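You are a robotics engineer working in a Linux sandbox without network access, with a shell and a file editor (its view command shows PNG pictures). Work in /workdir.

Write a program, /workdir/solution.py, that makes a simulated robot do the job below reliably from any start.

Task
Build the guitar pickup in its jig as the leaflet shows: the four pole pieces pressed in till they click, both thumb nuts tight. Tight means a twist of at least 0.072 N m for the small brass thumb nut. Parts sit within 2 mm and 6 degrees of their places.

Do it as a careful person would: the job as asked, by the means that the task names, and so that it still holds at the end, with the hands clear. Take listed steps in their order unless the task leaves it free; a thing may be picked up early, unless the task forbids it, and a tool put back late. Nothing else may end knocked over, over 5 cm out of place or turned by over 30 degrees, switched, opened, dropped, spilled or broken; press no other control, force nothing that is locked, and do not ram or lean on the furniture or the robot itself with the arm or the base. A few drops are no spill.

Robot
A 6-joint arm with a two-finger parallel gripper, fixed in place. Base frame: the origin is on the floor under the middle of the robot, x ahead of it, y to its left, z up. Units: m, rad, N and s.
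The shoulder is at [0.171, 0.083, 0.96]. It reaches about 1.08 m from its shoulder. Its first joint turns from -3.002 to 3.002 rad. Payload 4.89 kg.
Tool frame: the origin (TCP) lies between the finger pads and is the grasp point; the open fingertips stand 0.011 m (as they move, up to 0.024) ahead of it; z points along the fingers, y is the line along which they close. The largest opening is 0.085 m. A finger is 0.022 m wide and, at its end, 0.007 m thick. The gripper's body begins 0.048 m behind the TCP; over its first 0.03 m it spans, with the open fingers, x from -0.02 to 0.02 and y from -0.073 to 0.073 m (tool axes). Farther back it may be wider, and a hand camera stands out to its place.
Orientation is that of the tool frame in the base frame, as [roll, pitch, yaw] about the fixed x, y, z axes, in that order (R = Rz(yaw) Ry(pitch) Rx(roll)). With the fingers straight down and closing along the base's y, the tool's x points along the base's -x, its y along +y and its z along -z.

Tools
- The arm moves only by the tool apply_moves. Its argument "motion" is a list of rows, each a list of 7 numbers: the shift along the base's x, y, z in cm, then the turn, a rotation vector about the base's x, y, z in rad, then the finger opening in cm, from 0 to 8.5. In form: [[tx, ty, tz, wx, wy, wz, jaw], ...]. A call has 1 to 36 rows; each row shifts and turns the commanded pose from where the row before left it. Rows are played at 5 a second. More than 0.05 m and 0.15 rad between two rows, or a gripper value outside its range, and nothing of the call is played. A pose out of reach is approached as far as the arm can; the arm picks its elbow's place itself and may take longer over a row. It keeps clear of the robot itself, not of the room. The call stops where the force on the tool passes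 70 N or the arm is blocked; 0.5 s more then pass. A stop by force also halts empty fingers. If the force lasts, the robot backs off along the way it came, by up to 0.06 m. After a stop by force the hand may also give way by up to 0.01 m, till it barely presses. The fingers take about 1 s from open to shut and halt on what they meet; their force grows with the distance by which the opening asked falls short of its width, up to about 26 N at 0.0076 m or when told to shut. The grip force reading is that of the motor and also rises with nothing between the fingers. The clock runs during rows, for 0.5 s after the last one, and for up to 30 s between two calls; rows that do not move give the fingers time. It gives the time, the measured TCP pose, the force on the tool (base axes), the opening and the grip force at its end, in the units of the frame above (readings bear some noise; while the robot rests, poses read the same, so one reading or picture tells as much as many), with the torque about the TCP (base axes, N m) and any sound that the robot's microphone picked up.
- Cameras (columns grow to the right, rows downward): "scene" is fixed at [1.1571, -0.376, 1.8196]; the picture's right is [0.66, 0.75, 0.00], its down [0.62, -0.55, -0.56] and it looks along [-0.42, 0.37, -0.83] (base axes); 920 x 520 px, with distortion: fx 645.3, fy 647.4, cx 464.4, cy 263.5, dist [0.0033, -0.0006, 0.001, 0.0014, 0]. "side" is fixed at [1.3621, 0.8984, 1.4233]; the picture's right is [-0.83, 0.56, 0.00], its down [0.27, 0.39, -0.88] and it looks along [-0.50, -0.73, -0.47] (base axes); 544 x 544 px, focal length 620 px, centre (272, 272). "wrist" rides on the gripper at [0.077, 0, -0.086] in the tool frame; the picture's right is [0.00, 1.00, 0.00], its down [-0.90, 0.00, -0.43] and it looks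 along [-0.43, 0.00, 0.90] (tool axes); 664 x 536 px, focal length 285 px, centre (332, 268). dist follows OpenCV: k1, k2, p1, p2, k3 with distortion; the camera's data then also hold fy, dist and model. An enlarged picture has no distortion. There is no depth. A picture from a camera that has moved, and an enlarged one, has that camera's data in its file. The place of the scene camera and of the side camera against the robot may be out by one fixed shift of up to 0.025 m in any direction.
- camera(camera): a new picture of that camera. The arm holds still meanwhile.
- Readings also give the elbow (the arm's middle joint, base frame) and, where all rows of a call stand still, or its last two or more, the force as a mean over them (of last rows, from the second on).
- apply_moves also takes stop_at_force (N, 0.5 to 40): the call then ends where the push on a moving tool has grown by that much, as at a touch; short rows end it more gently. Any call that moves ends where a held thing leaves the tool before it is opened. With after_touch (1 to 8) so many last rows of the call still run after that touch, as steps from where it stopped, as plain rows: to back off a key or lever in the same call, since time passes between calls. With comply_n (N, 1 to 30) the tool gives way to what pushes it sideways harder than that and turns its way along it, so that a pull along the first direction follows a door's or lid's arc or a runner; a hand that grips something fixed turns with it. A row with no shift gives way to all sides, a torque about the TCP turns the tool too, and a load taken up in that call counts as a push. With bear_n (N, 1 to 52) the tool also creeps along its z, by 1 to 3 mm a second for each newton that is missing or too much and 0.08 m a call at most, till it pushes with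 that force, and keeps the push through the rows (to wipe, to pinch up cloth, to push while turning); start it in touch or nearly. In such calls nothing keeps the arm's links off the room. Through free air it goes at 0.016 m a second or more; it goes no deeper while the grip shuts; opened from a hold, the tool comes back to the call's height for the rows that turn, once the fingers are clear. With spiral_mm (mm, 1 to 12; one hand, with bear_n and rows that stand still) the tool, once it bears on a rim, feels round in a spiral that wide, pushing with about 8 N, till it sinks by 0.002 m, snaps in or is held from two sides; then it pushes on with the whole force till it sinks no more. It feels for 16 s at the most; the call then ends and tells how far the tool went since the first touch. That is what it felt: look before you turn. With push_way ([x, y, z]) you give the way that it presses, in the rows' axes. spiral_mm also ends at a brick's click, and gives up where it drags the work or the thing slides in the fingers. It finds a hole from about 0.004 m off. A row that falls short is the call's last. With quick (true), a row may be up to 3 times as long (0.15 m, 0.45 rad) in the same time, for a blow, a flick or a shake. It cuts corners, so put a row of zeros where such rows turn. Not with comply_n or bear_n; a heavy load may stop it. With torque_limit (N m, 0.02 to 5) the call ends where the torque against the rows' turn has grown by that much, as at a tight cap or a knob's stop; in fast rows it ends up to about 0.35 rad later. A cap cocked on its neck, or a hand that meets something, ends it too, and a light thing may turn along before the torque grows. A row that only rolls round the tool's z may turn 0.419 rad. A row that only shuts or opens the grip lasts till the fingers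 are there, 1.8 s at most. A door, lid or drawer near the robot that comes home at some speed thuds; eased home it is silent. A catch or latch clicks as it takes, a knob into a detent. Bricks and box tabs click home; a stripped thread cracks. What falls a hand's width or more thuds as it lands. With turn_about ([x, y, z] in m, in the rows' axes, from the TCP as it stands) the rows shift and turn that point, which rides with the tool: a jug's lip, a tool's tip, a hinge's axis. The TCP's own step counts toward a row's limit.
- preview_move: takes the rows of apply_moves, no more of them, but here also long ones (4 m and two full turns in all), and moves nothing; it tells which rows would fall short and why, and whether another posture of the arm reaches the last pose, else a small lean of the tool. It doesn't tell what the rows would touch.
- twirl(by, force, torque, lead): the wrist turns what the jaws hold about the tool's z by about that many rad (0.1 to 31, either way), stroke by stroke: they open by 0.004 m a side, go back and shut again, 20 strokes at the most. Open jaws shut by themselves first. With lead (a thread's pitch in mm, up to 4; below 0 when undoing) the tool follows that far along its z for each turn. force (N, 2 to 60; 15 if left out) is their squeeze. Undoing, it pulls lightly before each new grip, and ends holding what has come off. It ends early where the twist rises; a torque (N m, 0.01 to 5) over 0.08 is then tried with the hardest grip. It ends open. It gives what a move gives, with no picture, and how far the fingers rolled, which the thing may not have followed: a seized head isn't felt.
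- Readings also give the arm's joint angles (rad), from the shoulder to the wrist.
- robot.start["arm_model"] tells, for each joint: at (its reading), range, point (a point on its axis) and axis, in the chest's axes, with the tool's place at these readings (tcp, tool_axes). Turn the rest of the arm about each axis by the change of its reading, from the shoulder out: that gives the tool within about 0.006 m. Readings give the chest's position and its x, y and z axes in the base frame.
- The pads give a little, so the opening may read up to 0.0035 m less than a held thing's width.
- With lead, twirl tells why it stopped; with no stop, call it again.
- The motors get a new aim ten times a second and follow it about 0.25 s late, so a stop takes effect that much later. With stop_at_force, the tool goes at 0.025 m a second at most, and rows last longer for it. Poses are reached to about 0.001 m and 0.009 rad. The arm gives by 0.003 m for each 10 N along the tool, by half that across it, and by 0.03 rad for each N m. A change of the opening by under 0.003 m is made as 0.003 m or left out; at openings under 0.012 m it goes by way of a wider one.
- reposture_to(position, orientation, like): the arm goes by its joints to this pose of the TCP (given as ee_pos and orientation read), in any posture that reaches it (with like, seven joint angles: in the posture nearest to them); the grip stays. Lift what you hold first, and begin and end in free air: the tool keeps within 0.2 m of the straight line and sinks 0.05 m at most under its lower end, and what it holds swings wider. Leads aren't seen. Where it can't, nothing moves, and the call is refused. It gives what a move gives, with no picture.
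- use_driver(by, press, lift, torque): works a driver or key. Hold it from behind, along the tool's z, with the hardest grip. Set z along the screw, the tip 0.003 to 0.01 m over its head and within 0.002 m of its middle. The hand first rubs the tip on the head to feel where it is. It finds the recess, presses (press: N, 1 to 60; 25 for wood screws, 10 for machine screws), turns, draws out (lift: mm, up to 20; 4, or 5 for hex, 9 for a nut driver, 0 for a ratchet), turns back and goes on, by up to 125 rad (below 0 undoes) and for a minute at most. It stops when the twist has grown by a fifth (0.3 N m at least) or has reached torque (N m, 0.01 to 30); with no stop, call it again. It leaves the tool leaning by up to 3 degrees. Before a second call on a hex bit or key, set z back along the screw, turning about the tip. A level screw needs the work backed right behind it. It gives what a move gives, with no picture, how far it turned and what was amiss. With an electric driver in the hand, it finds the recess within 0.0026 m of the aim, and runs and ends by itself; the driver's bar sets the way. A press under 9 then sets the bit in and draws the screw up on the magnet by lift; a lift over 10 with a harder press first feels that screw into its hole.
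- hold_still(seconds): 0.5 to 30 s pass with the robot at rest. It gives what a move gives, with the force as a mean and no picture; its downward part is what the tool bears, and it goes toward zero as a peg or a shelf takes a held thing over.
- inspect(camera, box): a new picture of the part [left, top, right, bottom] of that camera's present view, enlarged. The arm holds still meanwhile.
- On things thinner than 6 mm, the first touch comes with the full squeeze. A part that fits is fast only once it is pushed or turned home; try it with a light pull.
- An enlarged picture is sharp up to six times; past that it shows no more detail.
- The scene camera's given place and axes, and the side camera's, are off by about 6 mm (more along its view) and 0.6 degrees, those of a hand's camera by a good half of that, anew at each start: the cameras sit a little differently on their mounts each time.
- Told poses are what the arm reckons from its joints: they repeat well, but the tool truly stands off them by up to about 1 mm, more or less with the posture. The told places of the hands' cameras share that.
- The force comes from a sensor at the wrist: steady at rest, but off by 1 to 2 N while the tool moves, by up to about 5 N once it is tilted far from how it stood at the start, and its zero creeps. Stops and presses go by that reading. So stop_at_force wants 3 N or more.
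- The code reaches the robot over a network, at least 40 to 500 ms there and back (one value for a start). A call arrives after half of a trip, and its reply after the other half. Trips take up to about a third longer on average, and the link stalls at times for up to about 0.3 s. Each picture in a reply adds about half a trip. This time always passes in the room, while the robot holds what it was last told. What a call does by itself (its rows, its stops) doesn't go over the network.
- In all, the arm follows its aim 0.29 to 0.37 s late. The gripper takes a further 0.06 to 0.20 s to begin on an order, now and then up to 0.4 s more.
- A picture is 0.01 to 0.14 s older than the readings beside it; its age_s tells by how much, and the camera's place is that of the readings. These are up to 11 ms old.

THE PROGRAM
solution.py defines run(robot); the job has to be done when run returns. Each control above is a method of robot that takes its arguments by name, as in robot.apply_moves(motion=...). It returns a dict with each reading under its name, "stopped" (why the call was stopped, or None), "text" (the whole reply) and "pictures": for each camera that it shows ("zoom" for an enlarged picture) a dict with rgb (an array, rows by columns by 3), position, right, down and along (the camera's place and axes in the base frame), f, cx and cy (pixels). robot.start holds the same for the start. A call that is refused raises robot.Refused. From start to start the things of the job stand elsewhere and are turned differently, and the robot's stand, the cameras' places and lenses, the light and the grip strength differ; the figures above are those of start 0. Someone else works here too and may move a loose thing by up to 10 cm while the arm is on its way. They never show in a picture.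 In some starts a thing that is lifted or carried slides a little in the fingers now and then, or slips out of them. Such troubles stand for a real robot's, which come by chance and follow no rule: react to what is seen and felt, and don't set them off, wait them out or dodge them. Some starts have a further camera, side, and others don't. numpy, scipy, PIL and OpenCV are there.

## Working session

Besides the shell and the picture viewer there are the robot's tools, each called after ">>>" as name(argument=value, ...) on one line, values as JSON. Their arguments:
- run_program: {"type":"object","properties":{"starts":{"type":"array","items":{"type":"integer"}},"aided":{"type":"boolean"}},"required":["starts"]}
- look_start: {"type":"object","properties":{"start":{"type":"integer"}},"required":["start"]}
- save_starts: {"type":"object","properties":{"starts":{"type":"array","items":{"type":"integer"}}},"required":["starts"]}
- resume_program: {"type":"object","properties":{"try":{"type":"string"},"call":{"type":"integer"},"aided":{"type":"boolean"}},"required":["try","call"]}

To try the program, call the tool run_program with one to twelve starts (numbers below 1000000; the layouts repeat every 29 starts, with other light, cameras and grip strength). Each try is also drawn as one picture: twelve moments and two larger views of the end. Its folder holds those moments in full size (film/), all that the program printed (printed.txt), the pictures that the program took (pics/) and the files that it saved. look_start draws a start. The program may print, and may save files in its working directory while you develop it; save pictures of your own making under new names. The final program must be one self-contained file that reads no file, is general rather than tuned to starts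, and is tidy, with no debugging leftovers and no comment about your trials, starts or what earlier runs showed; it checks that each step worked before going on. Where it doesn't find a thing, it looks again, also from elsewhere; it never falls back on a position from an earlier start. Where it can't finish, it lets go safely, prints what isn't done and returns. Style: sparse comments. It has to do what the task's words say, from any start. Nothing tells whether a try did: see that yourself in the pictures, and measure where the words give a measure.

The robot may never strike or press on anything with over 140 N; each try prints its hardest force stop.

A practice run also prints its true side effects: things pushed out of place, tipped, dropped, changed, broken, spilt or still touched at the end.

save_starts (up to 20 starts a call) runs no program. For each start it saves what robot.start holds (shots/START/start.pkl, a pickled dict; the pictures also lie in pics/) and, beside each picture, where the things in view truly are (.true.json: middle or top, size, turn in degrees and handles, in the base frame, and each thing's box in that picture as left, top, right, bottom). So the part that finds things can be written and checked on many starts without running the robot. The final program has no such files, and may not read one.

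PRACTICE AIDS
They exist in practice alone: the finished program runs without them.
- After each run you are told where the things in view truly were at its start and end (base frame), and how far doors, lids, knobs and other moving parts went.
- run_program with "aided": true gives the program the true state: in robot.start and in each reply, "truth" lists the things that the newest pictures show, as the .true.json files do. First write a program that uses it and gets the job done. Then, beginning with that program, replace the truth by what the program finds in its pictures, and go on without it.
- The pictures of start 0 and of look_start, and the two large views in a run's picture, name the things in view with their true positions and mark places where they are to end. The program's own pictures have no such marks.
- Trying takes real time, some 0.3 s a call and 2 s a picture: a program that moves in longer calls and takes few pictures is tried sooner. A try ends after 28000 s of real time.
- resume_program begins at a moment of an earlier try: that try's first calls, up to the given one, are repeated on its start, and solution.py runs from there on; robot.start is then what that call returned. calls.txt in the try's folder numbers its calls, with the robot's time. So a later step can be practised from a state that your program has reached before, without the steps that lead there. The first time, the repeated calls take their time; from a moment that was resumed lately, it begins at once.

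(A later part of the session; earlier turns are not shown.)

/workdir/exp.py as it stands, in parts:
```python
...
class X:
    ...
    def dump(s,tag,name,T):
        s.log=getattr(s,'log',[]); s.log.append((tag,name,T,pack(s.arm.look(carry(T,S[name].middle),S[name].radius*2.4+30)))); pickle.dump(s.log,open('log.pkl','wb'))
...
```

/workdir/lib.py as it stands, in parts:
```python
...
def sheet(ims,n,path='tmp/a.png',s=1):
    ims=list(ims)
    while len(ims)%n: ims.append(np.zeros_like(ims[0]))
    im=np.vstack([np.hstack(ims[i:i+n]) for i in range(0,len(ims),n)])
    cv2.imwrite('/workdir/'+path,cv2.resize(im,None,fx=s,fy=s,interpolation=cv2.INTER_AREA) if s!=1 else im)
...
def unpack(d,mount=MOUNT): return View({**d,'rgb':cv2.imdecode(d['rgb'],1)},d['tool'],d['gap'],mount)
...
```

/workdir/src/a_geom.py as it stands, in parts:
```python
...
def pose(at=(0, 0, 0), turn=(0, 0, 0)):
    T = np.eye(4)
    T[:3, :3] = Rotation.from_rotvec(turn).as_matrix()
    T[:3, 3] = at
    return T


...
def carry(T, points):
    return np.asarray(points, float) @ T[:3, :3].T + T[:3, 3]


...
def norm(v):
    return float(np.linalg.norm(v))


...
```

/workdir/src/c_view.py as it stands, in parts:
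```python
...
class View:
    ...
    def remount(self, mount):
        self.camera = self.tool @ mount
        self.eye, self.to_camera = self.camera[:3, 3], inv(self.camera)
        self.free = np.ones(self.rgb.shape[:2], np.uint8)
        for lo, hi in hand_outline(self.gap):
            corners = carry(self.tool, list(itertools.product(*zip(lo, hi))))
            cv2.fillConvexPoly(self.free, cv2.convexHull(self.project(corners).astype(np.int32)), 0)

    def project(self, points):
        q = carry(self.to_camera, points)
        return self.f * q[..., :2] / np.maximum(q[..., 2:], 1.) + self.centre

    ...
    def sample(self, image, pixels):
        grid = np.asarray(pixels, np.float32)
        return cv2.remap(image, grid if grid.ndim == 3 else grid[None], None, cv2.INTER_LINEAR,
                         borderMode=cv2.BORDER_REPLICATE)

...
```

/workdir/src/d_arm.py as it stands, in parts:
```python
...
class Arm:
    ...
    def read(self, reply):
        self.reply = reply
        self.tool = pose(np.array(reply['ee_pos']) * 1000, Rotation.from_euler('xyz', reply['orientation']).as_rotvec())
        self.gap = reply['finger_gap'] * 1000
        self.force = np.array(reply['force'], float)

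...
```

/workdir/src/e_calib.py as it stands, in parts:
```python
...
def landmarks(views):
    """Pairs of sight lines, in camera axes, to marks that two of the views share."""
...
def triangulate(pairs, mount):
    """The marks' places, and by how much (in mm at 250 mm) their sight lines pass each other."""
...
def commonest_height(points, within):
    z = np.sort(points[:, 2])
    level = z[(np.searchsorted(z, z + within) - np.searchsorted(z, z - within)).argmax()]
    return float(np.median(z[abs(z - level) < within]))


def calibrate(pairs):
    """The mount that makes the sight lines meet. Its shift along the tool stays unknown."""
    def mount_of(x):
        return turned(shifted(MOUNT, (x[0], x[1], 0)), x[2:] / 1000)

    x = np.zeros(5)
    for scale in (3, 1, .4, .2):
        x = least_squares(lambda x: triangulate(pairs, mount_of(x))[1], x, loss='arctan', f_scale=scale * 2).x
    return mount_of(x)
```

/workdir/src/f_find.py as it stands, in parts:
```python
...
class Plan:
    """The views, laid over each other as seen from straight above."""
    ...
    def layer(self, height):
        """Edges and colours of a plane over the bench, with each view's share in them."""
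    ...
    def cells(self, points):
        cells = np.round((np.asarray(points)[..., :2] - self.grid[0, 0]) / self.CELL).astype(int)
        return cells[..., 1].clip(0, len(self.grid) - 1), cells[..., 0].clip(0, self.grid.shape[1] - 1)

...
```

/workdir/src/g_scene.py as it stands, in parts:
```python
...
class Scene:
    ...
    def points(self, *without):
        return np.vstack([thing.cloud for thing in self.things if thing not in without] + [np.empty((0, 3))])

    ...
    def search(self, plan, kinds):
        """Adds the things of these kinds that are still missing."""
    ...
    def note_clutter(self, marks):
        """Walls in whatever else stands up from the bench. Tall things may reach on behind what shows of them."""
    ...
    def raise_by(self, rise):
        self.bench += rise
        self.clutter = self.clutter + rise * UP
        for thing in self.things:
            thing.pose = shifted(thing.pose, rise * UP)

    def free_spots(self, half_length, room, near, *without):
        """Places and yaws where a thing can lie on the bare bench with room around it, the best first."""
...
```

```bash
cd /workdir && cat lib.py exp.py solution.py
```

```text
import glob,pickle
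SRC=''.join(open(f).read() for f in sorted(glob.glob('/workdir/src/*.py')))
exec(compile(SRC,'/workdir/tmp/all.py','exec')); open('/workdir/tmp/all.py','w').write(SRC)
np.set_printoptions(precision=2,suppress=True,linewidth=170)
def logview(l,mount):
    C=np.eye(4); C[:3,:3]=Rotation.from_matrix(np.array([l['right'],l['down'],l['along']]).T).as_matrix(); C[:3,3]=l['position']*1000
    t=C@inv(MOUNT); r=pose(np.array(l['st']['ee_pos'])*1000,Rotation.from_euler('xyz',l['st']['orientation']).as_rotvec())
    d=difference(r,t)/2
    return View(l,turned(shifted(t,d[:3]),d[3:]*.6),l['st']['finger_gap']*1000,mount)
def draw(view,items,past=False,mask=False):
    im=np.ascontiguousarray(view.rgb[...,::-1]).copy()
    if mask:
        cv2.drawContours(im,cv2.findContours(1-view.free,cv2.RETR_LIST,cv2.CHAIN_APPROX_NONE)[0],-1,(255,255,0),1)
    for k,(s,T) in enumerate(items):
        p,t,n=visible_edges(s,T,view,[o for j,o in enumerate(items) if j!=k])
        if len(p):
            for u in view.project(carry(T,p)): cv2.circle(im,tuple(np.round(u*16).astype(int)),12,(0,255,0) if k%2==0 else (255,128,0),-1,cv2.LINE_AA,4)
    return im
def sheet(ims,n,path='tmp/a.png',s=1):
    ims=list(ims)
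    while len(ims)%n: ims.append(np.zeros_like(ims[0]))
    im=np.vstack([np.hstack(ims[i:i+n]) for i in range(0,len(ims),n)])
    cv2.imwrite('/workdir/'+path,cv2.resize(im,None,fx=s,fy=s,interpolation=cv2.INTER_AREA) if s!=1 else im)
NAMES={'studded base plate':'base','copper coil':'coil','red fibre plate':'fibre','cream pickup cover':'cover','wooden mounting ring':'ring','steel pole piece':'pole','small brass thumb nut':'nut'}
def pack(v): return dict(rgb=cv2.imencode('.png',v.rgb)[1],f=v.f,cx=v.centre[0]+.5,cy=v.centre[1]+.5,tool=v.tool,gap=v.gap)
def unpack(d,mount=MOUNT): return View({**d,'rgb':cv2.imdecode(d['rgb'],1)},d['tool'],d['gap'],mount)
class Spy:
    """wraps the robot: keeps newest truth"""
    def __init__(s,r): s.r=r; s.start=r.start; s.Refused=r.Refused; s.truth={}; s.last=[]
    def __getattr__(s,n):
        def f(**k):
            o=getattr(s.r,n)(**k)
            if o.get('truth'):
                s.last=[t for t in o['truth'] if t['name'] in NAMES]
                for t in s.last: s.truth[(t['name'],tuple(t['centre']))]=t
            return o
        return f
from lib import *
import os,time
S=SHAPES
FLAT=np.array([10,10,.4,.003,.003,.3]); HELD=np.array([3,.4,2,.04,.2,.04])
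class X:
    def __init__(s,robot,state=None):
        s.robot=robot=Spy(robot); s.n=0; s.ims=[]
        if state:
            s.__dict__.update(pickle.load(open(state,'rb'))); robot.start['pictures']={'wrist':s.lens}
        s.arm=Arm(robot)
        if state: s.arm.mount=s.mount; s.arm.jaw=s.jaw
        else: s.lens=robot.start['pictures']['wrist']; s.T={}
    def save(s,name):
        pickle.dump(dict(lens=s.lens,mount=s.arm.mount,jaw=s.arm.jaw,T=s.T,table=s.table,tr=s.tr,held=getattr(s,'held',None)),open(name+'.pkl','wb')); print('SAVED',name,'t',s.arm.reply['t'])
        if s.ims: sheet(s.ims,min(4,len(s.ims)),'tmp/a.png',.55 if len(s.ims)>4 else .7)
    def say(s,tag):
        a=s.arm; print(tag,a.tool[:3,3],'err',difference(a.tool,a.aim)*[1,1,1,1e3,1e3,1e3],'F',a.force,'gap %.1f'%a.gap,(a.reply['stopped'] or '')[:17],'|',a.reply['text'].split('\n')[0][:0] if 0 else [l for l in a.reply['text'].split('\n') if 'sound' in l or 'click' in l or 'heard' in l])
    def survey(s):
        arm=s.arm; p=arm.tool[:3,3]
        arm.go(hand_pose((p[0],p[1],1195)),hand_pose((740,0,1195))); arm.look((780,0,860),1000)
        s.tr=list(s.robot.truth.values())
        rack=np.mean([t['centre'] for t in s.tr if 'pole' in t['name']],0)*1000; jig=np.array([rack[0]+110,rack[1],860]); V=[]
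        for x,dy in ((740,100),(670,-150)):
            arm.go(hand_pose((x,jig[1]+dy,1195))); V.append(arm.look(jig+(-35,dy*.9,0),440))
        mid=jig+(-55,0,0); arm.go(hand_pose((740,jig[1],1160)))
        for yaw,h in ((0,150),(1.5,130),(-1.5,130)):
            arm.go(hand_pose(mid+(20,0,h),yaw)); V.append(arm.look(mid-10*np.array([np.cos(yaw),np.sin(yaw),0]),330))
        pairs=landmarks(V); mount=calibrate(pairs); P,m=triangulate(pairs,mount); tz=commonest_height(P[abs(m)<.4],1.2)
        arm.go(hand_pose(mid+(0,0,90)),jaw=0); arm.set_jaw(0)
        for tag,at in (('pole',np.array([rack[0],rack[1]+18,890])),('board',jig+(0,0,8)),('table',mid)):
            arm.go(hand_pose(at+(0,0,70)),hand_pose(at+(0,0,24+8))); arm.feel(hand_pose(at+(0,0,24-5))); z=arm.tool[2,3]-23.8; print('touch',tag,z); arm.go(hand_pose(at+(0,0,70)))
        s.table=z; arm.mount=shifted(mount,(0,0,tz-z))
        for v in V: v.remount(arm.mount)
        for n,at in (('rack',rack),('jig',jig)):
            s.T[n],sc,_=fit(S[n],pose((at[0],at[1],z),(0,0,np.pi/2)),V[-3:],COARSE+FINE,np.array([5,5,3,.002,.002,.05])); print(n,s.T[n][:3,3],sc)
        s.tr=list(s.robot.truth.values())
    def find(s,name,k=0):
        t=[t for t in s.tr if NAMES[t['name']]==name][k]; c=np.array(t['centre'])*1000; yaw=wrap(np.radians(t['yaw']),np.pi) if name not in('nut','pole') else 0
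        s.arm.go(hand_pose(np.r_[s.arm.tool[:2,3],950],yaw_and_lean(s.arm.tool)[0]),hand_pose((c[0],c[1],950),yaw),jaw=85); s.arm.set_jaw(85)
        v=s.arm.look(c,S[name].radius*2.4+30); tl=np.radians(t['tilt'])
        C=[fit(S[name],pose(c,(0,0,np.radians(t['yaw'])))@pose(turn=(tl*np.cos(a),tl*np.sin(a),0))@pose(-S[name].middle*(name!='nut')-(0,0,7*(name=='nut'))),[v],COARSE+FINE,FREE if tl else FLAT) for a in (np.arange(8)*np.pi/4 if tl else [0])]
        T,sc,_=max(C,key=lambda c:c[1]); print('found',name,T[:3,3],np.degrees([yaw_of(T),tilt_of(T)]),round(sc,2)); s.ims.append(draw(v,[(S[name],T)])); return T
    def pick(s,name,T,tipz,width,yaw=None,align=True,dx=0):
        arm=s.arm; yaw=wrap(yaw_of(T),np.pi) if yaw is None else yaw
        lean=turn_between(UP,T[:3,2]) if align else np.zeros(3)
        G=hand_pose(carry(T,(dx,0,tipz)),yaw,lean)@pose((0,0,-tip_reach(width)))
        arm.go(G@pose((0,0,-35)),G@pose((0,0,-10)),jaw=width+8); arm.set_jaw(width+8)
        print('hit' if arm.feel(G) else 'free'); s.say('at grasp'); arm.set_jaw(0); s.say('closed')
        s.held=inv(arm.tool)@T; arm.go(shifted(arm.aim,(0,0,10)),shifted(arm.aim,(0,0,45))); s.say('lifted'); s.inhand(name)
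    def inhand(s,name):
        arm=s.arm; T=arm.tool@s.held; v=arm.look(carry(T,S[name].middle),S[name].radius*2.6+20); T=v.tool@s.held
        T2,sc,sh=fit(S[name],T,[v],(2,2,1.4,1,.7,.5,.4,.4),np.array([3,3,2 if name not in('pole','nut') else .3,.1,.1,.1])); new=inv(v.tool)@T2
        print('in hand',name,new[:3,3],'change',difference(new,s.held)*[1,1,1,1e3,1e3,1e3],round(sc,2),round(sh,2)); s.held=new; s.ims.append(draw(v,[(S[name],T2)],mask=True))
    def goal(s,P):
        C=[P@pose(turn=(0,0,a))@inv(s.held) for a in (0,np.pi)]
        return min(C,key=lambda G:abs(yaw_and_lean(G)[0]-.2))
    def check(s,name,P,lee=np.array([3,3,3,.1,.1,.1]),others=()):
        v=s.arm.look(carry(P,S[name].middle),S[name].radius*2.4+30); T,sc,sh=fit(S[name],P,[v],COARSE+FINE,lee,others)
        print('check',name,difference(T,P)*[1,1,1,1e3,1e3,1e3],round(sc,2),round(sh,2),[(t['centre'],t['tilt']) for t in s.robot.last if NAMES[t['name']]==name]); s.ims.append(draw(v,[(S[name],T)])); return T
    def dump(s,tag,name,T):
        s.log=getattr(s,'log',[]); s.log.append((tag,name,T,pack(s.arm.look(carry(T,S[name].middle),S[name].radius*2.4+30)))); pickle.dump(s.log,open('log.pkl','wb'))
    def put(s,name,P,above,force=6,under=5,width=30):
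        arm=s.arm; G=s.goal(P)
        arm.go(shifted(arm.aim,(0,0,max(0,G[2,3]+above+10-arm.aim[2,3]))),shifted(G,(0,0,above+10))); s.inhand(name); G=s.goal(P)
        arm.go(shifted(G,(0,0,above))); s.say('hover'); arm.feel(shifted(G,(0,0,-under)),force); s.say('down'); print('  off goal',difference(arm.tool,G)[:3]); return G
    def leave(s,G,width):
        s.arm.set_jaw(width+6); s.arm.go(shifted(G,(0,0,55))); s.arm.set_jaw(85)
import sys; sys.path.insert(0,'/workdir')
from exp import *
def brief(r): return ' / '.join(l for l in r['text'].split('\n') if l.split(':')[0] not in('chest position','chest axes','elbow','joint angles'))
def run(robot):
    x=X(robot); arm=x.arm; x.survey(); R=x.T['rack']
    top=carry(R,(18,0,30.5)); top[2]=x.table+30.5
    for gap in (22,46):
        arm.go(hand_pose(top+(0,0,60),np.pi/2)); arm.set_jaw(gap); g=arm.gap; out=[]
        for ox,oy in [(0,d) for d in (3,8,9.5,11,13,15,17,20)]+[(d,14) for d in (9,11,13,15)]+[(d,3.5) for d in (12,13.5,15)]:
            G=hand_pose(top+(0,0,tip_reach(g)),np.pi/2)@pose((ox,-(g/2+oy),0))
            arm.go(shifted(arm.aim,(0,0,G[2,3]+3-arm.aim[2,3])),shifted(G,(0,0,3))); hit=arm.feel(shifted(G,(0,0,-16)),3)
            q=carry(inv(arm.tool),top); out.append((round(q[0],1),round(q[1]-g/2,1),round(tip_reach(g)-q[2],1),int(hit)))
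        arm.go(shifted(arm.aim,(0,0,50))); print('profile',g,np.array(out).tolist())
    T=x.find('base'); x.pick('base',T,.8,30); P=x.T['jig'].copy(); P[2,3]=x.table+8.2; G=x.put('base',P,10); x.leave(G,30)
    B=x.check('base',P,np.array([2,2,.3,.003,.003,.05])); x.dump('on','base',B)
    for rx,px in ((54,22.5),(18,7.5),(-18,-7.5),(-54,-22.5)):
        pole=R@pose((rx,0,4.7)); arm.go(hand_pose(carry(pole,(0,0,85)),np.pi/2)); pole=x.check('pole',pole,np.array([3,3,.1,.01,.01,.01]))
        x.pick('pole',pole,17,6,np.pi/2,False); x.held=inv(arm.tool)@pose(carry(arm.tool,x.held[:3,3]))
        P=B@pose((px,0,1)); G=hand_pose((0,0,0),np.pi/2); G=shifted(G,P[:3,3]-carry(G,x.held[:3,3]))
        arm.go(shifted(G,(0,0,45)),shifted(G,(0,0,10)))
        arm.feel(shifted(G,(0,0,-16)),20); x.say('#down'); print('#  off goal',difference(arm.tool,G)[:3])
        arm.set_jaw(14); arm.go(shifted(G,(0,0,45)))
    arm.set_jaw(85); B=x.check('base',B,np.array([2,2,.1,.003,.003,.05])); x.dump('poles','base',B)
    for name,tip,w,z,ab in (('coil',4,21.7,5,28),('fibre',-.3,22,16,16),('cover',8,29.6,5,30),('ring',.5,46,17,18)):
        T=x.find(name); x.dump('free',name,T); x.pick(name,T,tip,w,dx=-8*np.sign(T[2,0])*(name=='fibre')); P=B@pose((0,0,z)); G=x.put(name,P,ab); x.leave(G,w); x.dump('on',name,x.check(name,P))
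    x.ims=[]
    for k,sx in enumerate((-50,50)):
        T=x.find('nut',k); x.pick('nut',T,7,14.5,0,False); x.held=inv(arm.tool)@pose(carry(arm.tool,x.held[:3,3])); x.ims=x.ims[:-2]
        P=B@pose((sx,0,22)); G=hand_pose((0,0,0),0); G=shifted(G,P[:3,3]-carry(G,x.held[:3,3]))
        arm.go(shifted(arm.aim,(0,0,20)),shifted(G,(0,0,35)),shifted(G,(0,0,14))); arm.feel(shifted(G,(0,0,-4)),4); x.say('#down'); print('#  off goal',difference(arm.tool,G)[:3],G[:3,3]); x.inhand('nut')
        for n in range(4):
            r=robot.twirl(by=(12,31)[k],force=15,torque=.1,lead=.7); arm.read(r); arm.resync(); print('#TW',brief(r))
            x.check('nut',pose(carry(arm.tool,x.held[:3,3])),np.array([.3,.3,3,.02,.02,.02])); print('#nut z',x.ims and [t['centre'] for t in x.robot.last if 'nut' in t['name']])
            if 'twist' in r['text'] and n>0: break
        arm.jaw=25; arm.go(shifted(arm.aim,(0,0,50)))
    x.save('end')
```

View /workdir/start0/pics/000_scene.png

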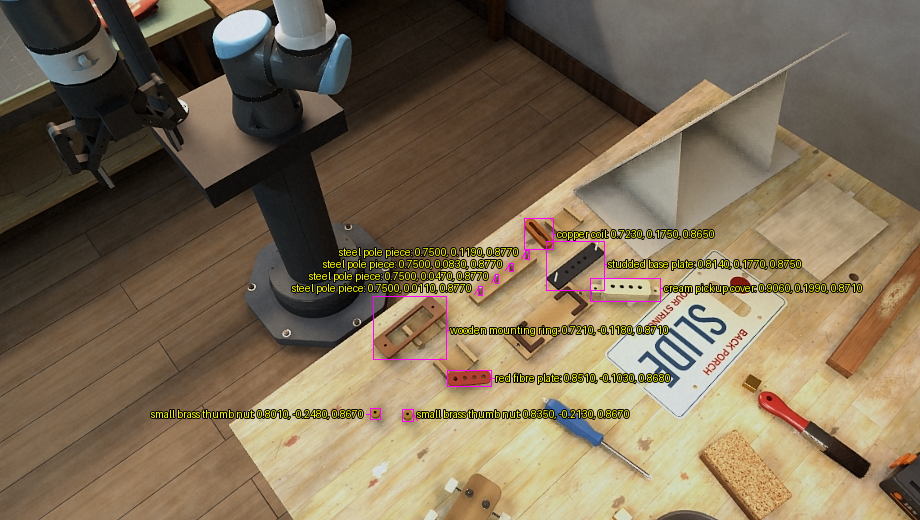

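```bash
cd /workdir && ls runs runs/014_start58 && cat runs/014_start58/printed.txt | cut -c1-330 | tail -42; cat tmp/det.py
```

```text
runs:
003_start6
004_start6
005_start0
006_start0
007_start1
008_start1
009_start29
009_start30
009_start31
009_start32
009_start33
009_start34
009_start35
009_start36
010_start38
010_start39
010_start40
010_start41
010_start42
010_start43
010_start44
010_start45
010_start46
010_start47
011_start29
012_start29
013_start29
014_start58

runs/014_start58:
calls.txt
end.pkl
film
film.png
log.pkl
pics
printed.txt
solution.py
free
at grasp [ 835.2 -212.8  891.3] err [-0.09  0.4   0.23 -5.59 -0.    1.59] F [ 0.4 -0.2  0.5] gap 22.8  | []
closed [ 835.2 -212.8  891.3] err [-0.09  0.4   0.23  3.59  2.    1.59] F [ 0.5 -0.3  0.3] gap 14.9  | []
lifted [ 835.5 -212.9  936.4] err [0.17 0.23 0.26 2.79 2.34 1.23] F [ 0.8 -0.4 -0.2] gap 14.9  | []
in hand nut [ 0.43 -0.23 31.35] change [ 0.58  0.28  0.02 24.59 23.7   2.21] 0.8 0.81
#down [860.4  14.9 925.4] err [0. 0. 0. 0. 0. 0.] F [ 0.3 -0.5  0.9] gap 14.9 stopped in row 7: | []
#  off goal [-0.14 -0.07  3.8 ] [860.54  14.97 921.6 ]
in hand nut [ 0.29 -0.39 31.36] change [-0.14 -0.17  0.01 35.49 14.38  2.24] 0.8 0.83
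#TW t: 369.8 / ee_pos: [0.8599, 0.0146, 0.9244] / orientation: [-3.141, 0.007, 0.569] / force: [0.0, 0.1, 0.3] / mean force: [0.24, 0.35, 0.24] / moment: [-0.02, 0.03, 0.0] / finger_gap: 0.0228 / finger_force: 0.0 / fingers rolled: 12.008 / strokes: 5
check nut [ 0.14 -0.19 -1.05 17.14  3.76 -0.5 ] 0.74 1.0 [([0.861, 0.015, 0.9], 0), ([0.801, -0.248, 0.867], 0)]
#nut z [[0.861, 0.015, 0.9], [0.801, -0.248, 0.867]]
#TW t: 420.1 / ee_pos: [0.8606, 0.0143, 0.9241] / orientation: [-3.124, 0.012, 1.136] / force: [0.2, -0.3, 0.4] / mean force: [0.05, 0.14, 0.39] / moment: [0.02, 0.03, -0.01] / finger_gap: 0.0228 / finger_force: 0.0 / fingers rolled: 12.008 / strokes: 5
check nut [ 0.16 -0.08 -0.61  4.99  9.41 -0.05] 0.39 1.0 [([0.86, 0.014, 0.898], 0), ([0.801, -0.248, 0.867], 0)]
#nut z [[0.86, 0.014, 0.898], [0.801, -0.248, 0.867]]
#TW t: 469.9 / ee_pos: [0.8607, 0.0145, 0.9235] / orientation: [-3.112, 0.005, 1.691] / force: [0.1, 0.3, 0.3] / mean force: [-0.01, 0.31, 0.32] / moment: [-0.05, 0.03, 0.02] / finger_gap: 0.0224 / finger_force: 0.1 / fingers rolled: 12.008 / strokes: 5
check nut [ 0.01  0.03 -0.97 -3.92  0.24 -0.13] 0.29 1.0 [([0.861, 0.015, 0.897], 0), ([0.801, -0.248, 0.867], 0)]
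#nut z [[0.861, 0.015, 0.897], [0.801, -0.248, 0.867]]
#TW t: 494.0 / ee_pos: [0.8607, 0.0147, 0.923] / orientation: [3.133, -0.019, -2.372] / force: [0.1, 0.5, 0.0] / mean force: [0.2, 0.03, 0.17] / moment: [-0.07, 0.0, 0.02] / finger_gap: 0.0224 / finger_force: 0.0 / fingers rolled: 1.868 / strokes: 3 / stopped: the twist at the wrist rose to the torque asked for
check nut [-0.13  0.1  -1.78 -4.14 -7.92  0.01] 0.78 1.0 [([0.86, 0.015, 0.897], 0), ([0.801, -0.248, 0.867], 0)]
#nut z [[0.86, 0.015, 0.897], [0.801, -0.248, 0.867]]
found nut [ 800.82 -248.28  859.96] [117.05   0.  ] 0.73
free
at grasp [ 800.7 -248.   891.6] err [-0.12  0.28  0.54  1.59  0.    1.59] F [0.  0.  0.4] gap 22.1  | []
closed [ 800.7 -248.   891.6] err [-0.12  0.28  0.54  1.59  0.    1.59] F [-0.1  0.1  0.6] gap 14.9  | []
lifted [ 800.7 -247.8  936.2] err [-0.09  0.37  0.11  1.24  0.    1.24] F [ 0.1  0.1 -0.2] gap 14.9  | []
in hand nut [ 0.7  -0.17 31.64] change [ 0.82  0.16  0.01 23.15 29.3  -4.66] 0.78 0.79
#down [861.1 114.7 929.2] err [0. 0. 0. 0. 0. 0.] F [-0.4  0.1  0.8] gap 14.9 stopped in row 5: | []
#  off goal [ 0.33 -0.22  7.25] [860.77 114.92 921.95]
in hand nut [ 0.36  0.25 31.68] change [-0.34  0.42  0.03 -9.58  5.23  1.1 ] 0.78 0.81
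#TW t: 552.1 / ee_pos: [0.8604, 0.1132, 0.9317] / orientation: [3.135, 0.005, -2.618] / force: [-0.4, 0.2, 0.5] / mean force: [0.05, -0.08, 1.17] / moment: [-0.04, -0.04, 0.0] / finger_gap: 0.0 / finger_force: 34.0 / fingers rolled: 8.901 / strokes: 4 / stopped: the grip shut on nothing
check nut [0. 0. 0. 0. 0. 0.] 0.0 0.0 [([0.86, 0.015, 0.897], 0), ([0.86, 0.115, 0.9], 0)]
#nut z [[0.86, 0.015, 0.897], [0.86, 0.115, 0.9]]
#TW t: 554.5 / ee_pos: [0.8604, 0.1133, 0.9317] / orientation: [3.135, 0.005, -2.618] / force: [-0.4, 0.1, 0.3] / mean force: [-0.2, 0.06, 0.47] / moment: [-0.04, -0.05, 0.01] / finger_gap: 0.0 / finger_force: 34.5 / fingers rolled: 0.0 / strokes: 0 / stopped: the jaws are shut, and hold nothing
check nut [0. 0. 0. 0. 0. 0.] 0.0 0.0 [([0.86, 0.015, 0.897], 0), ([0.86, 0.115, 0.9], 0)]
#nut z [[0.86, 0.015, 0.897], [0.86, 0.115, 0.9]]
#TW t: 556.8 / ee_pos: [0.8605, 0.1133, 0.9317] / orientation: [3.135, 0.005, -2.618] / force: [-0.2, 0.2, 0.8] / mean force: [-0.19, 0.08, 0.46] / moment: [-0.04, -0.02, 0.0] / finger_gap: 0.0 / finger_force: 34.3 / fingers rolled: 0.0 / strokes: 0 / stopped: the jaws are shut, and hold nothing
check nut [0. 0. 0. 0. 0. 0.] 0.0 0.0 [([0.86, 0.015, 0.897], 0), ([0.86, 0.115, 0.9], 0)]
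#nut z [[0.86, 0.015, 0.897], [0.86, 0.115, 0.9]]
#TW t: 559.2 / ee_pos: [0.8605, 0.1133, 0.9317] / orientation: [3.135, 0.005, -2.618] / force: [-0.1, -0.2, 0.4] / mean force: [-0.19, 0.1, 0.48] / moment: [0.01, 0.0, 0.0] / finger_gap: 0.0 / finger_force: 34.8 / fingers rolled: 0.0 / strokes: 0 / stopped: the jaws are shut, and hold nothing
check nut [0. 0. 0. 0. 0. 0.] 0.0 0.0 [([0.86, 0.015, 0.897], 0), ([0.86, 0.115, 0.9], 0)]
#nut z [[0.86, 0.015, 0.897], [0.86, 0.115, 0.9]]
SAVED end t 560.5
import sys; sys.path.insert(0,'/workdir')
from lib import *
import time
M=pickle.load(open('tmp/mounts.pkl','rb')); GT=pickle.load(open('tmp/gt.pkl','rb'))
for s in map(int,sys.argv[1:]):
    D=pickle.load(open(f'runs/010_start{s}/log.pkl','rb')); V=[unpack(p,M[s]) for t,p in D['log'] if t=='tile']; t0=time.time()
    J=[g[1] for g in GT[s] if g[0]=='jig'][0][:3,3]
    G=[(n,T) for n,T,_ in GT[s]]+[('rest',pose(J+(a,b,0))) for a,b in ((-45,-165),(-125,-165),(-125,165))]
    plan=Plan(V,860.3,J+(-240,-340,0),J+(160,300,0)); o=''
    for k in ('jig','rack','base','fibre','ring','coil','cover','nut','rest'):
        o+=f' {k}:'
        for g in plan.guesses(k,{'nut':4,'rest':5}.get(k,2)):
            m=identify(k,g,V,860.3)
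            if m is None: o+='-'; continue
            ok=min(norm(carry(m.pose,(0,0,3))-carry(T,(0,0,3)))+30*norm(m.pose[:3,2]-T[:3,2]) for n,T in G if n==k)<2.5
            o+=('[%d/%d]' if ok else '%d/%d,')%(m.score*100,m.scores*100)
    print(s,o,round(time.time()-t0))
```

```bash
cd /workdir && df -h . /tmp | head; ls runs/014_start58/pics | head -5; cat runs/014_start58/pics/$(ls runs/014_start58/pics | grep json | tail -1); echo; head -8 runs/014_start58/calls.txt | cut -c1-250; du -sh runs
python - <<'E'
import re
s=open('/workdir/src/e_calib.py').read()
s=s.replace("""        x = least_squares(lambda x: triangulate(pairs, mount_of(x))[1], x, loss='arctan', f_scale=scale * 2).x""",
"""        x = least_squares(lambda x: np.r_[triangulate(pairs, mount_of(x))[1], x * scale / 12], x,
                          loss='arctan', f_scale=scale * 2).x""")
open('/workdir/src/e_calib.py','w').write(s)
E
cat > tmp/det.py <<'E'
import sys; sys.path.insert(0,'/workdir')
from lib import *
import time
M=pickle.load(open('tmp/mounts.pkl','rb')); GT=pickle.load(open('tmp/gt.pkl','rb'))
for s in map(int,sys.argv[1:]):
    D=pickle.load(open(f'runs/010_start{s}/log.pkl','rb')); t0=time.time()
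    J=[g[1] for g in GT[s] if g[0]=='jig'][0][:3,3]
    W=[unpack(p) for t,p in D['log'] if t=='wide']
    pairs=landmarks(W); m=calibrate(pairs); P,miss=triangulate(pairs,m); b=commonest_height(P[abs(miss)<.6],2.5)
    for v in W: v.remount(m)
    sc=Scene(); sc.bench=b; sc.search(Plan(W,b,(600,-330),(1060,370)),['jig'])
    print(s,'rough',round(b,1),len(P),[t.pose[:3,3]-J for t in sc.things],round(time.time()-t0)); t0=time.time()
    V=[unpack(p) for t,p in D['log']]
    pairs=landmarks(V); m=calibrate(pairs); P,miss=triangulate(pairs,m); b=commonest_height(P[abs(miss)<.4],1.2)
    for v in V: v.remount(m)
    sc=Scene(); sc.bench=b; sc.plan=Plan(V[3:7],b,J+(-240,-340,0),J+(160,300,0)); sc.search(sc.plan,Scene.COUNTS); sc.note_clutter(P[abs(miss)<.4]); sc.raise_by(860-b)
    G=[(n,T) for n,T,_ in GT[s]]+[('rest',pose(J+(a,b,0))) for a,b in ((-45,-165),(-125,-165),(-125,165))]
    print('   ',round(b,1),' '.join('%s %.1f'%(t.kind,min(norm(carry(t.pose,(0,0,3))-carry(T,(0,0,3)))+30*norm(t.pose[:3,2]-T[:3,2]) for n,T in G if n==t.kind)) for t in sc.things),len(sc.clutter),round(time.time()-t0))
    pl=sc.plan; pts=np.dstack([pl.grid,np.full(pl.grid.shape[:2],b)]); sh=pl.layer(0)[2]
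    im=sum(v.sample(v.rgb,v.project(pts))*w[...,None] for v,w in zip(pl.views,sh)).astype(np.uint8)[...,::-1].copy()
    im[~pl.bare]//=2; im[pl.cells(sc.points())]=(0,255,0); im[pl.cells(sc.clutter)]=(0,0,255)
    g=P[(abs(miss)<.4)&(P[:,2]>b+35)]; im[pl.cells(g)]=(255,0,255)
    for T in sc.free_spots(35,22,J)[:1]+sc.free_spots(62,35,J)[:1]: im[pl.cells(carry(T,np.outer(np.arange(-35,35),(1,0,0))))]=(255,0,0)
    cv2.imwrite(f'tmp/plan{s}.png',im); sc.plan.views=None; sc.plan.layers={}
    pickle.dump(dict(things=[(t.kind,t.pose) for t in sc.things],clutter=sc.clutter),open(f'tmp/scene{s}.pkl','wb'))
E
export OMP_NUM_THREADS=1; (python tmp/det.py 38 39 40 41 42 > tmp/o1 2>&1 &  python tmp/det.py 43 44 45 46 47 > tmp/o2 2>&1; wait); cat tmp/o1 tmp/o2
```

```text
Filesystem      Size  Used Avail Use% Mounted on
/dev/vda        252G  2.2G   79G   3% /
/dev/vda        252G  2.2G   79G   3% /
000_scene.json
000_scene.png
000_side.json
000_side.png
000_wrist.json
{"position": [0.7942, 0.074, 1.0162], "right": [-0.5004, 0.8658, 0.0067], "down": [0.781, 0.448, 0.4351], "along": [0.3736, 0.223, -0.9003], "f": 1588.3, "cx": 340.4, "cy": 44.8, "age_s": 0.041}
1 2.1 s apply_moves
2 2.2 s inspect
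3 4.6 s apply_moves
4 4.7 s inspect
5 6.8 s apply_moves
6 6.8 s inspect
7 8.4 s apply_moves
8 9.9 s apply_moves
641M	runs
38 rough 855.4 433 [array([-3.98, -3.73, -5.4 ])] 2
    855.5 jig 0.8 rack 0.9 base 0.4 fibre 0.7 ring 0.4 cover 1.0 coil 0.4 nut 1.3 nut 0.7 rest 0.8 rest 0.9 1762 11
39 rough 863.4 457 [array([-1.66, -2.45,  2.17])] 2
    863.1 jig 1.4 rack 0.7 base 0.8 fibre 0.8 ring 1.0 cover 0.7 coil 1.8 nut 4.9 nut 5.3 rest 1.2 rest 1.3 2967 12
40 rough 854.9 399 [array([ 1.07,  1.13, -6.09])] 2
    855.3 jig 1.2 rack 1.2 base 0.9 fibre 0.8 ring 0.4 cover 0.6 coil 1.7 nut 1.4 nut 3.6 rest 1.1 rest 1.1 2548 13
41 rough 859.1 321 [array([-1.38, -3.27, -1.79])] 2
    859.3 jig 1.0 rack 0.4 base 0.6 fibre 1.4 ring 0.4 cover 0.6 coil 0.9 nut 1.7 nut 2.2 rest 0.9 rest 0.9 rest 4.1 2757 12
42 rough 855.6 592 [array([-7.87,  1.48, -5.49])] 2
    858.7 jig 1.3 rack 1.2 base 1.1 fibre 0.6 ring 0.3 cover 1.2 coil 0.8 nut 3.4 nut 3.5 rest 1.2 rest 1.8 0 11
43 rough 865.5 457 [array([-2.49, -1.6 ,  4.74])] 2
    865.8 jig 1.1 rack 0.7 base 1.0 fibre 0.3 ring 0.6 cover 0.6 coil 1.8 nut 1.8 nut 1.5 rest 0.9 2449 12
44 rough 858.4 474 [array([-2.23,  1.69, -3.17])] 2
    861.7 jig 1.8 rack 0.7 base 1.4 fibre 1.0 ring 0.7 cover 0.9 coil 1.2 nut 0.9 nut 1.2 rest 1.6 rest 4.1 rest 2.3 2590 12
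45 rough 861.9 478 [array([-1.25,  2.41,  0.88])] 2
    861.6 jig 1.1 rack 0.7 base 1.1 fibre 0.5 ring 0.6 cover 1.1 coil 2.6 nut 1.1 nut 2.6 rest 1.0 rest 1.0 rest 1.1 682 12
46 rough 863.0 556 [array([-1.56,  0.81,  2.  ])] 2
    864.0 jig 1.4 rack 0.8 base 1.5 fibre 0.4 ring 0.3 cover 0.9 coil 0.7 nut 2.4 nut 2.0 rest 1.1 rest 1.2 2850 12
47 rough 862.6 475 [array([0.25, 0.98, 1.21])] 2
    860.6 jig 1.6 rack 1.3 base 1.5 fibre 7.7 ring 0.8 cover 1.2 coil 1.1 nut 2.0 nut 4.1 rest 1.4 rest 1.5 rest 1.4 2462 11
```

```bash
cd /workdir && python -c "
from lib import *
ims=[cv2.imread(f'tmp/plan{s}.png') for s in range(38,48)]
h=min(i.shape[0] for i in ims); w=min(i.shape[1] for i in ims)
sheet([i[:h,:w] for i in ims],5,'tmp/a.png',1.3)"
```

```text
(no output)
```

View /workdir/tmp/a.png

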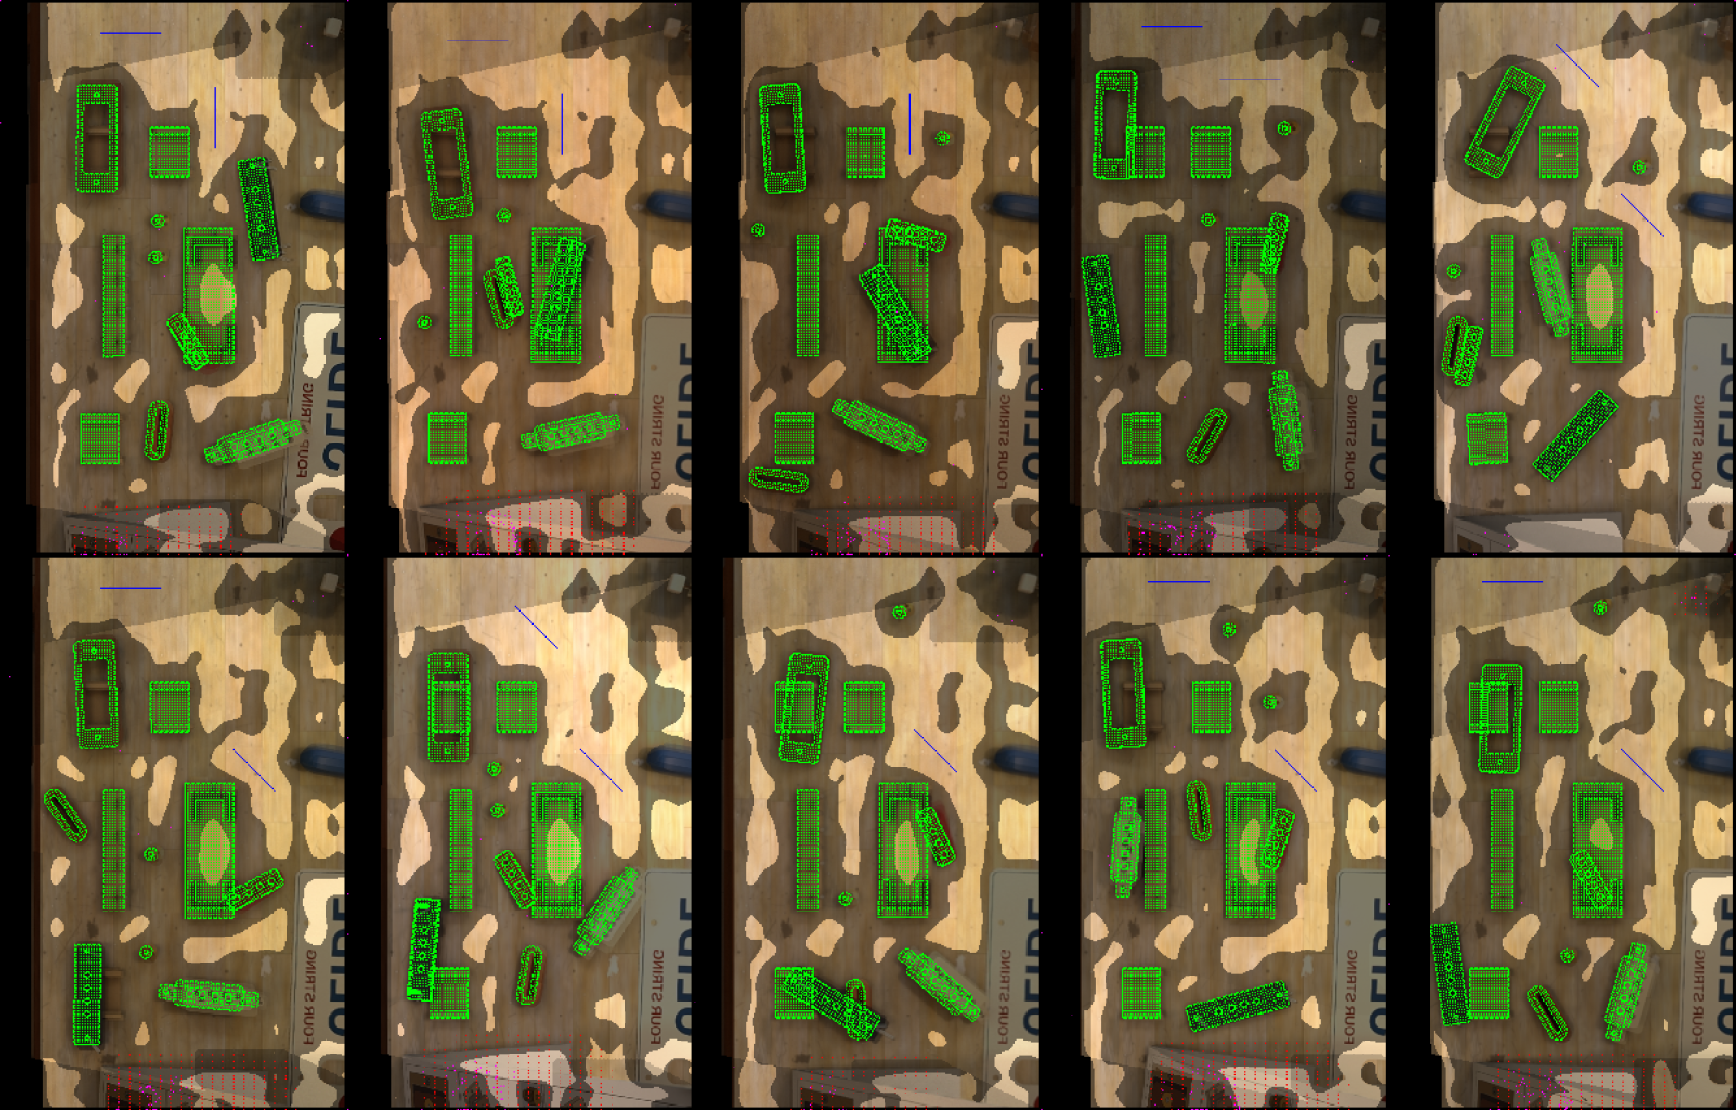

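```bash
cd /workdir && python -c "
from lib import *
ims=[]
for s in (40,42):
    D=pickle.load(open(f'runs/010_start{s}/log.pkl','rb'))
    for t,p in D['log'][:4]:
        ims.append(unpack(p).rgb[...,::-1]); print(t,p['tool'][:3,3])
    im=cv2.imread(f'runs/010_start{s}/pics/000_wrist.png'); ims.append(im)
sheet(ims,5,'tmp/a.png',.56)"
```

```text
wide [ 700.55 -200.56 1194.15]
wide [ 750.72    0.53 1195.13]
wide [ 700.33  200.23 1194.88]
tile [ 740.12  204.16 1195.22]
wide [ 699.72  200.3  1195.23]
wide [ 749.87    1.05 1195.12]
wide [ 700.   -199.43 1195.19]
tile [ 670.57  -85.86 1195.17]
```

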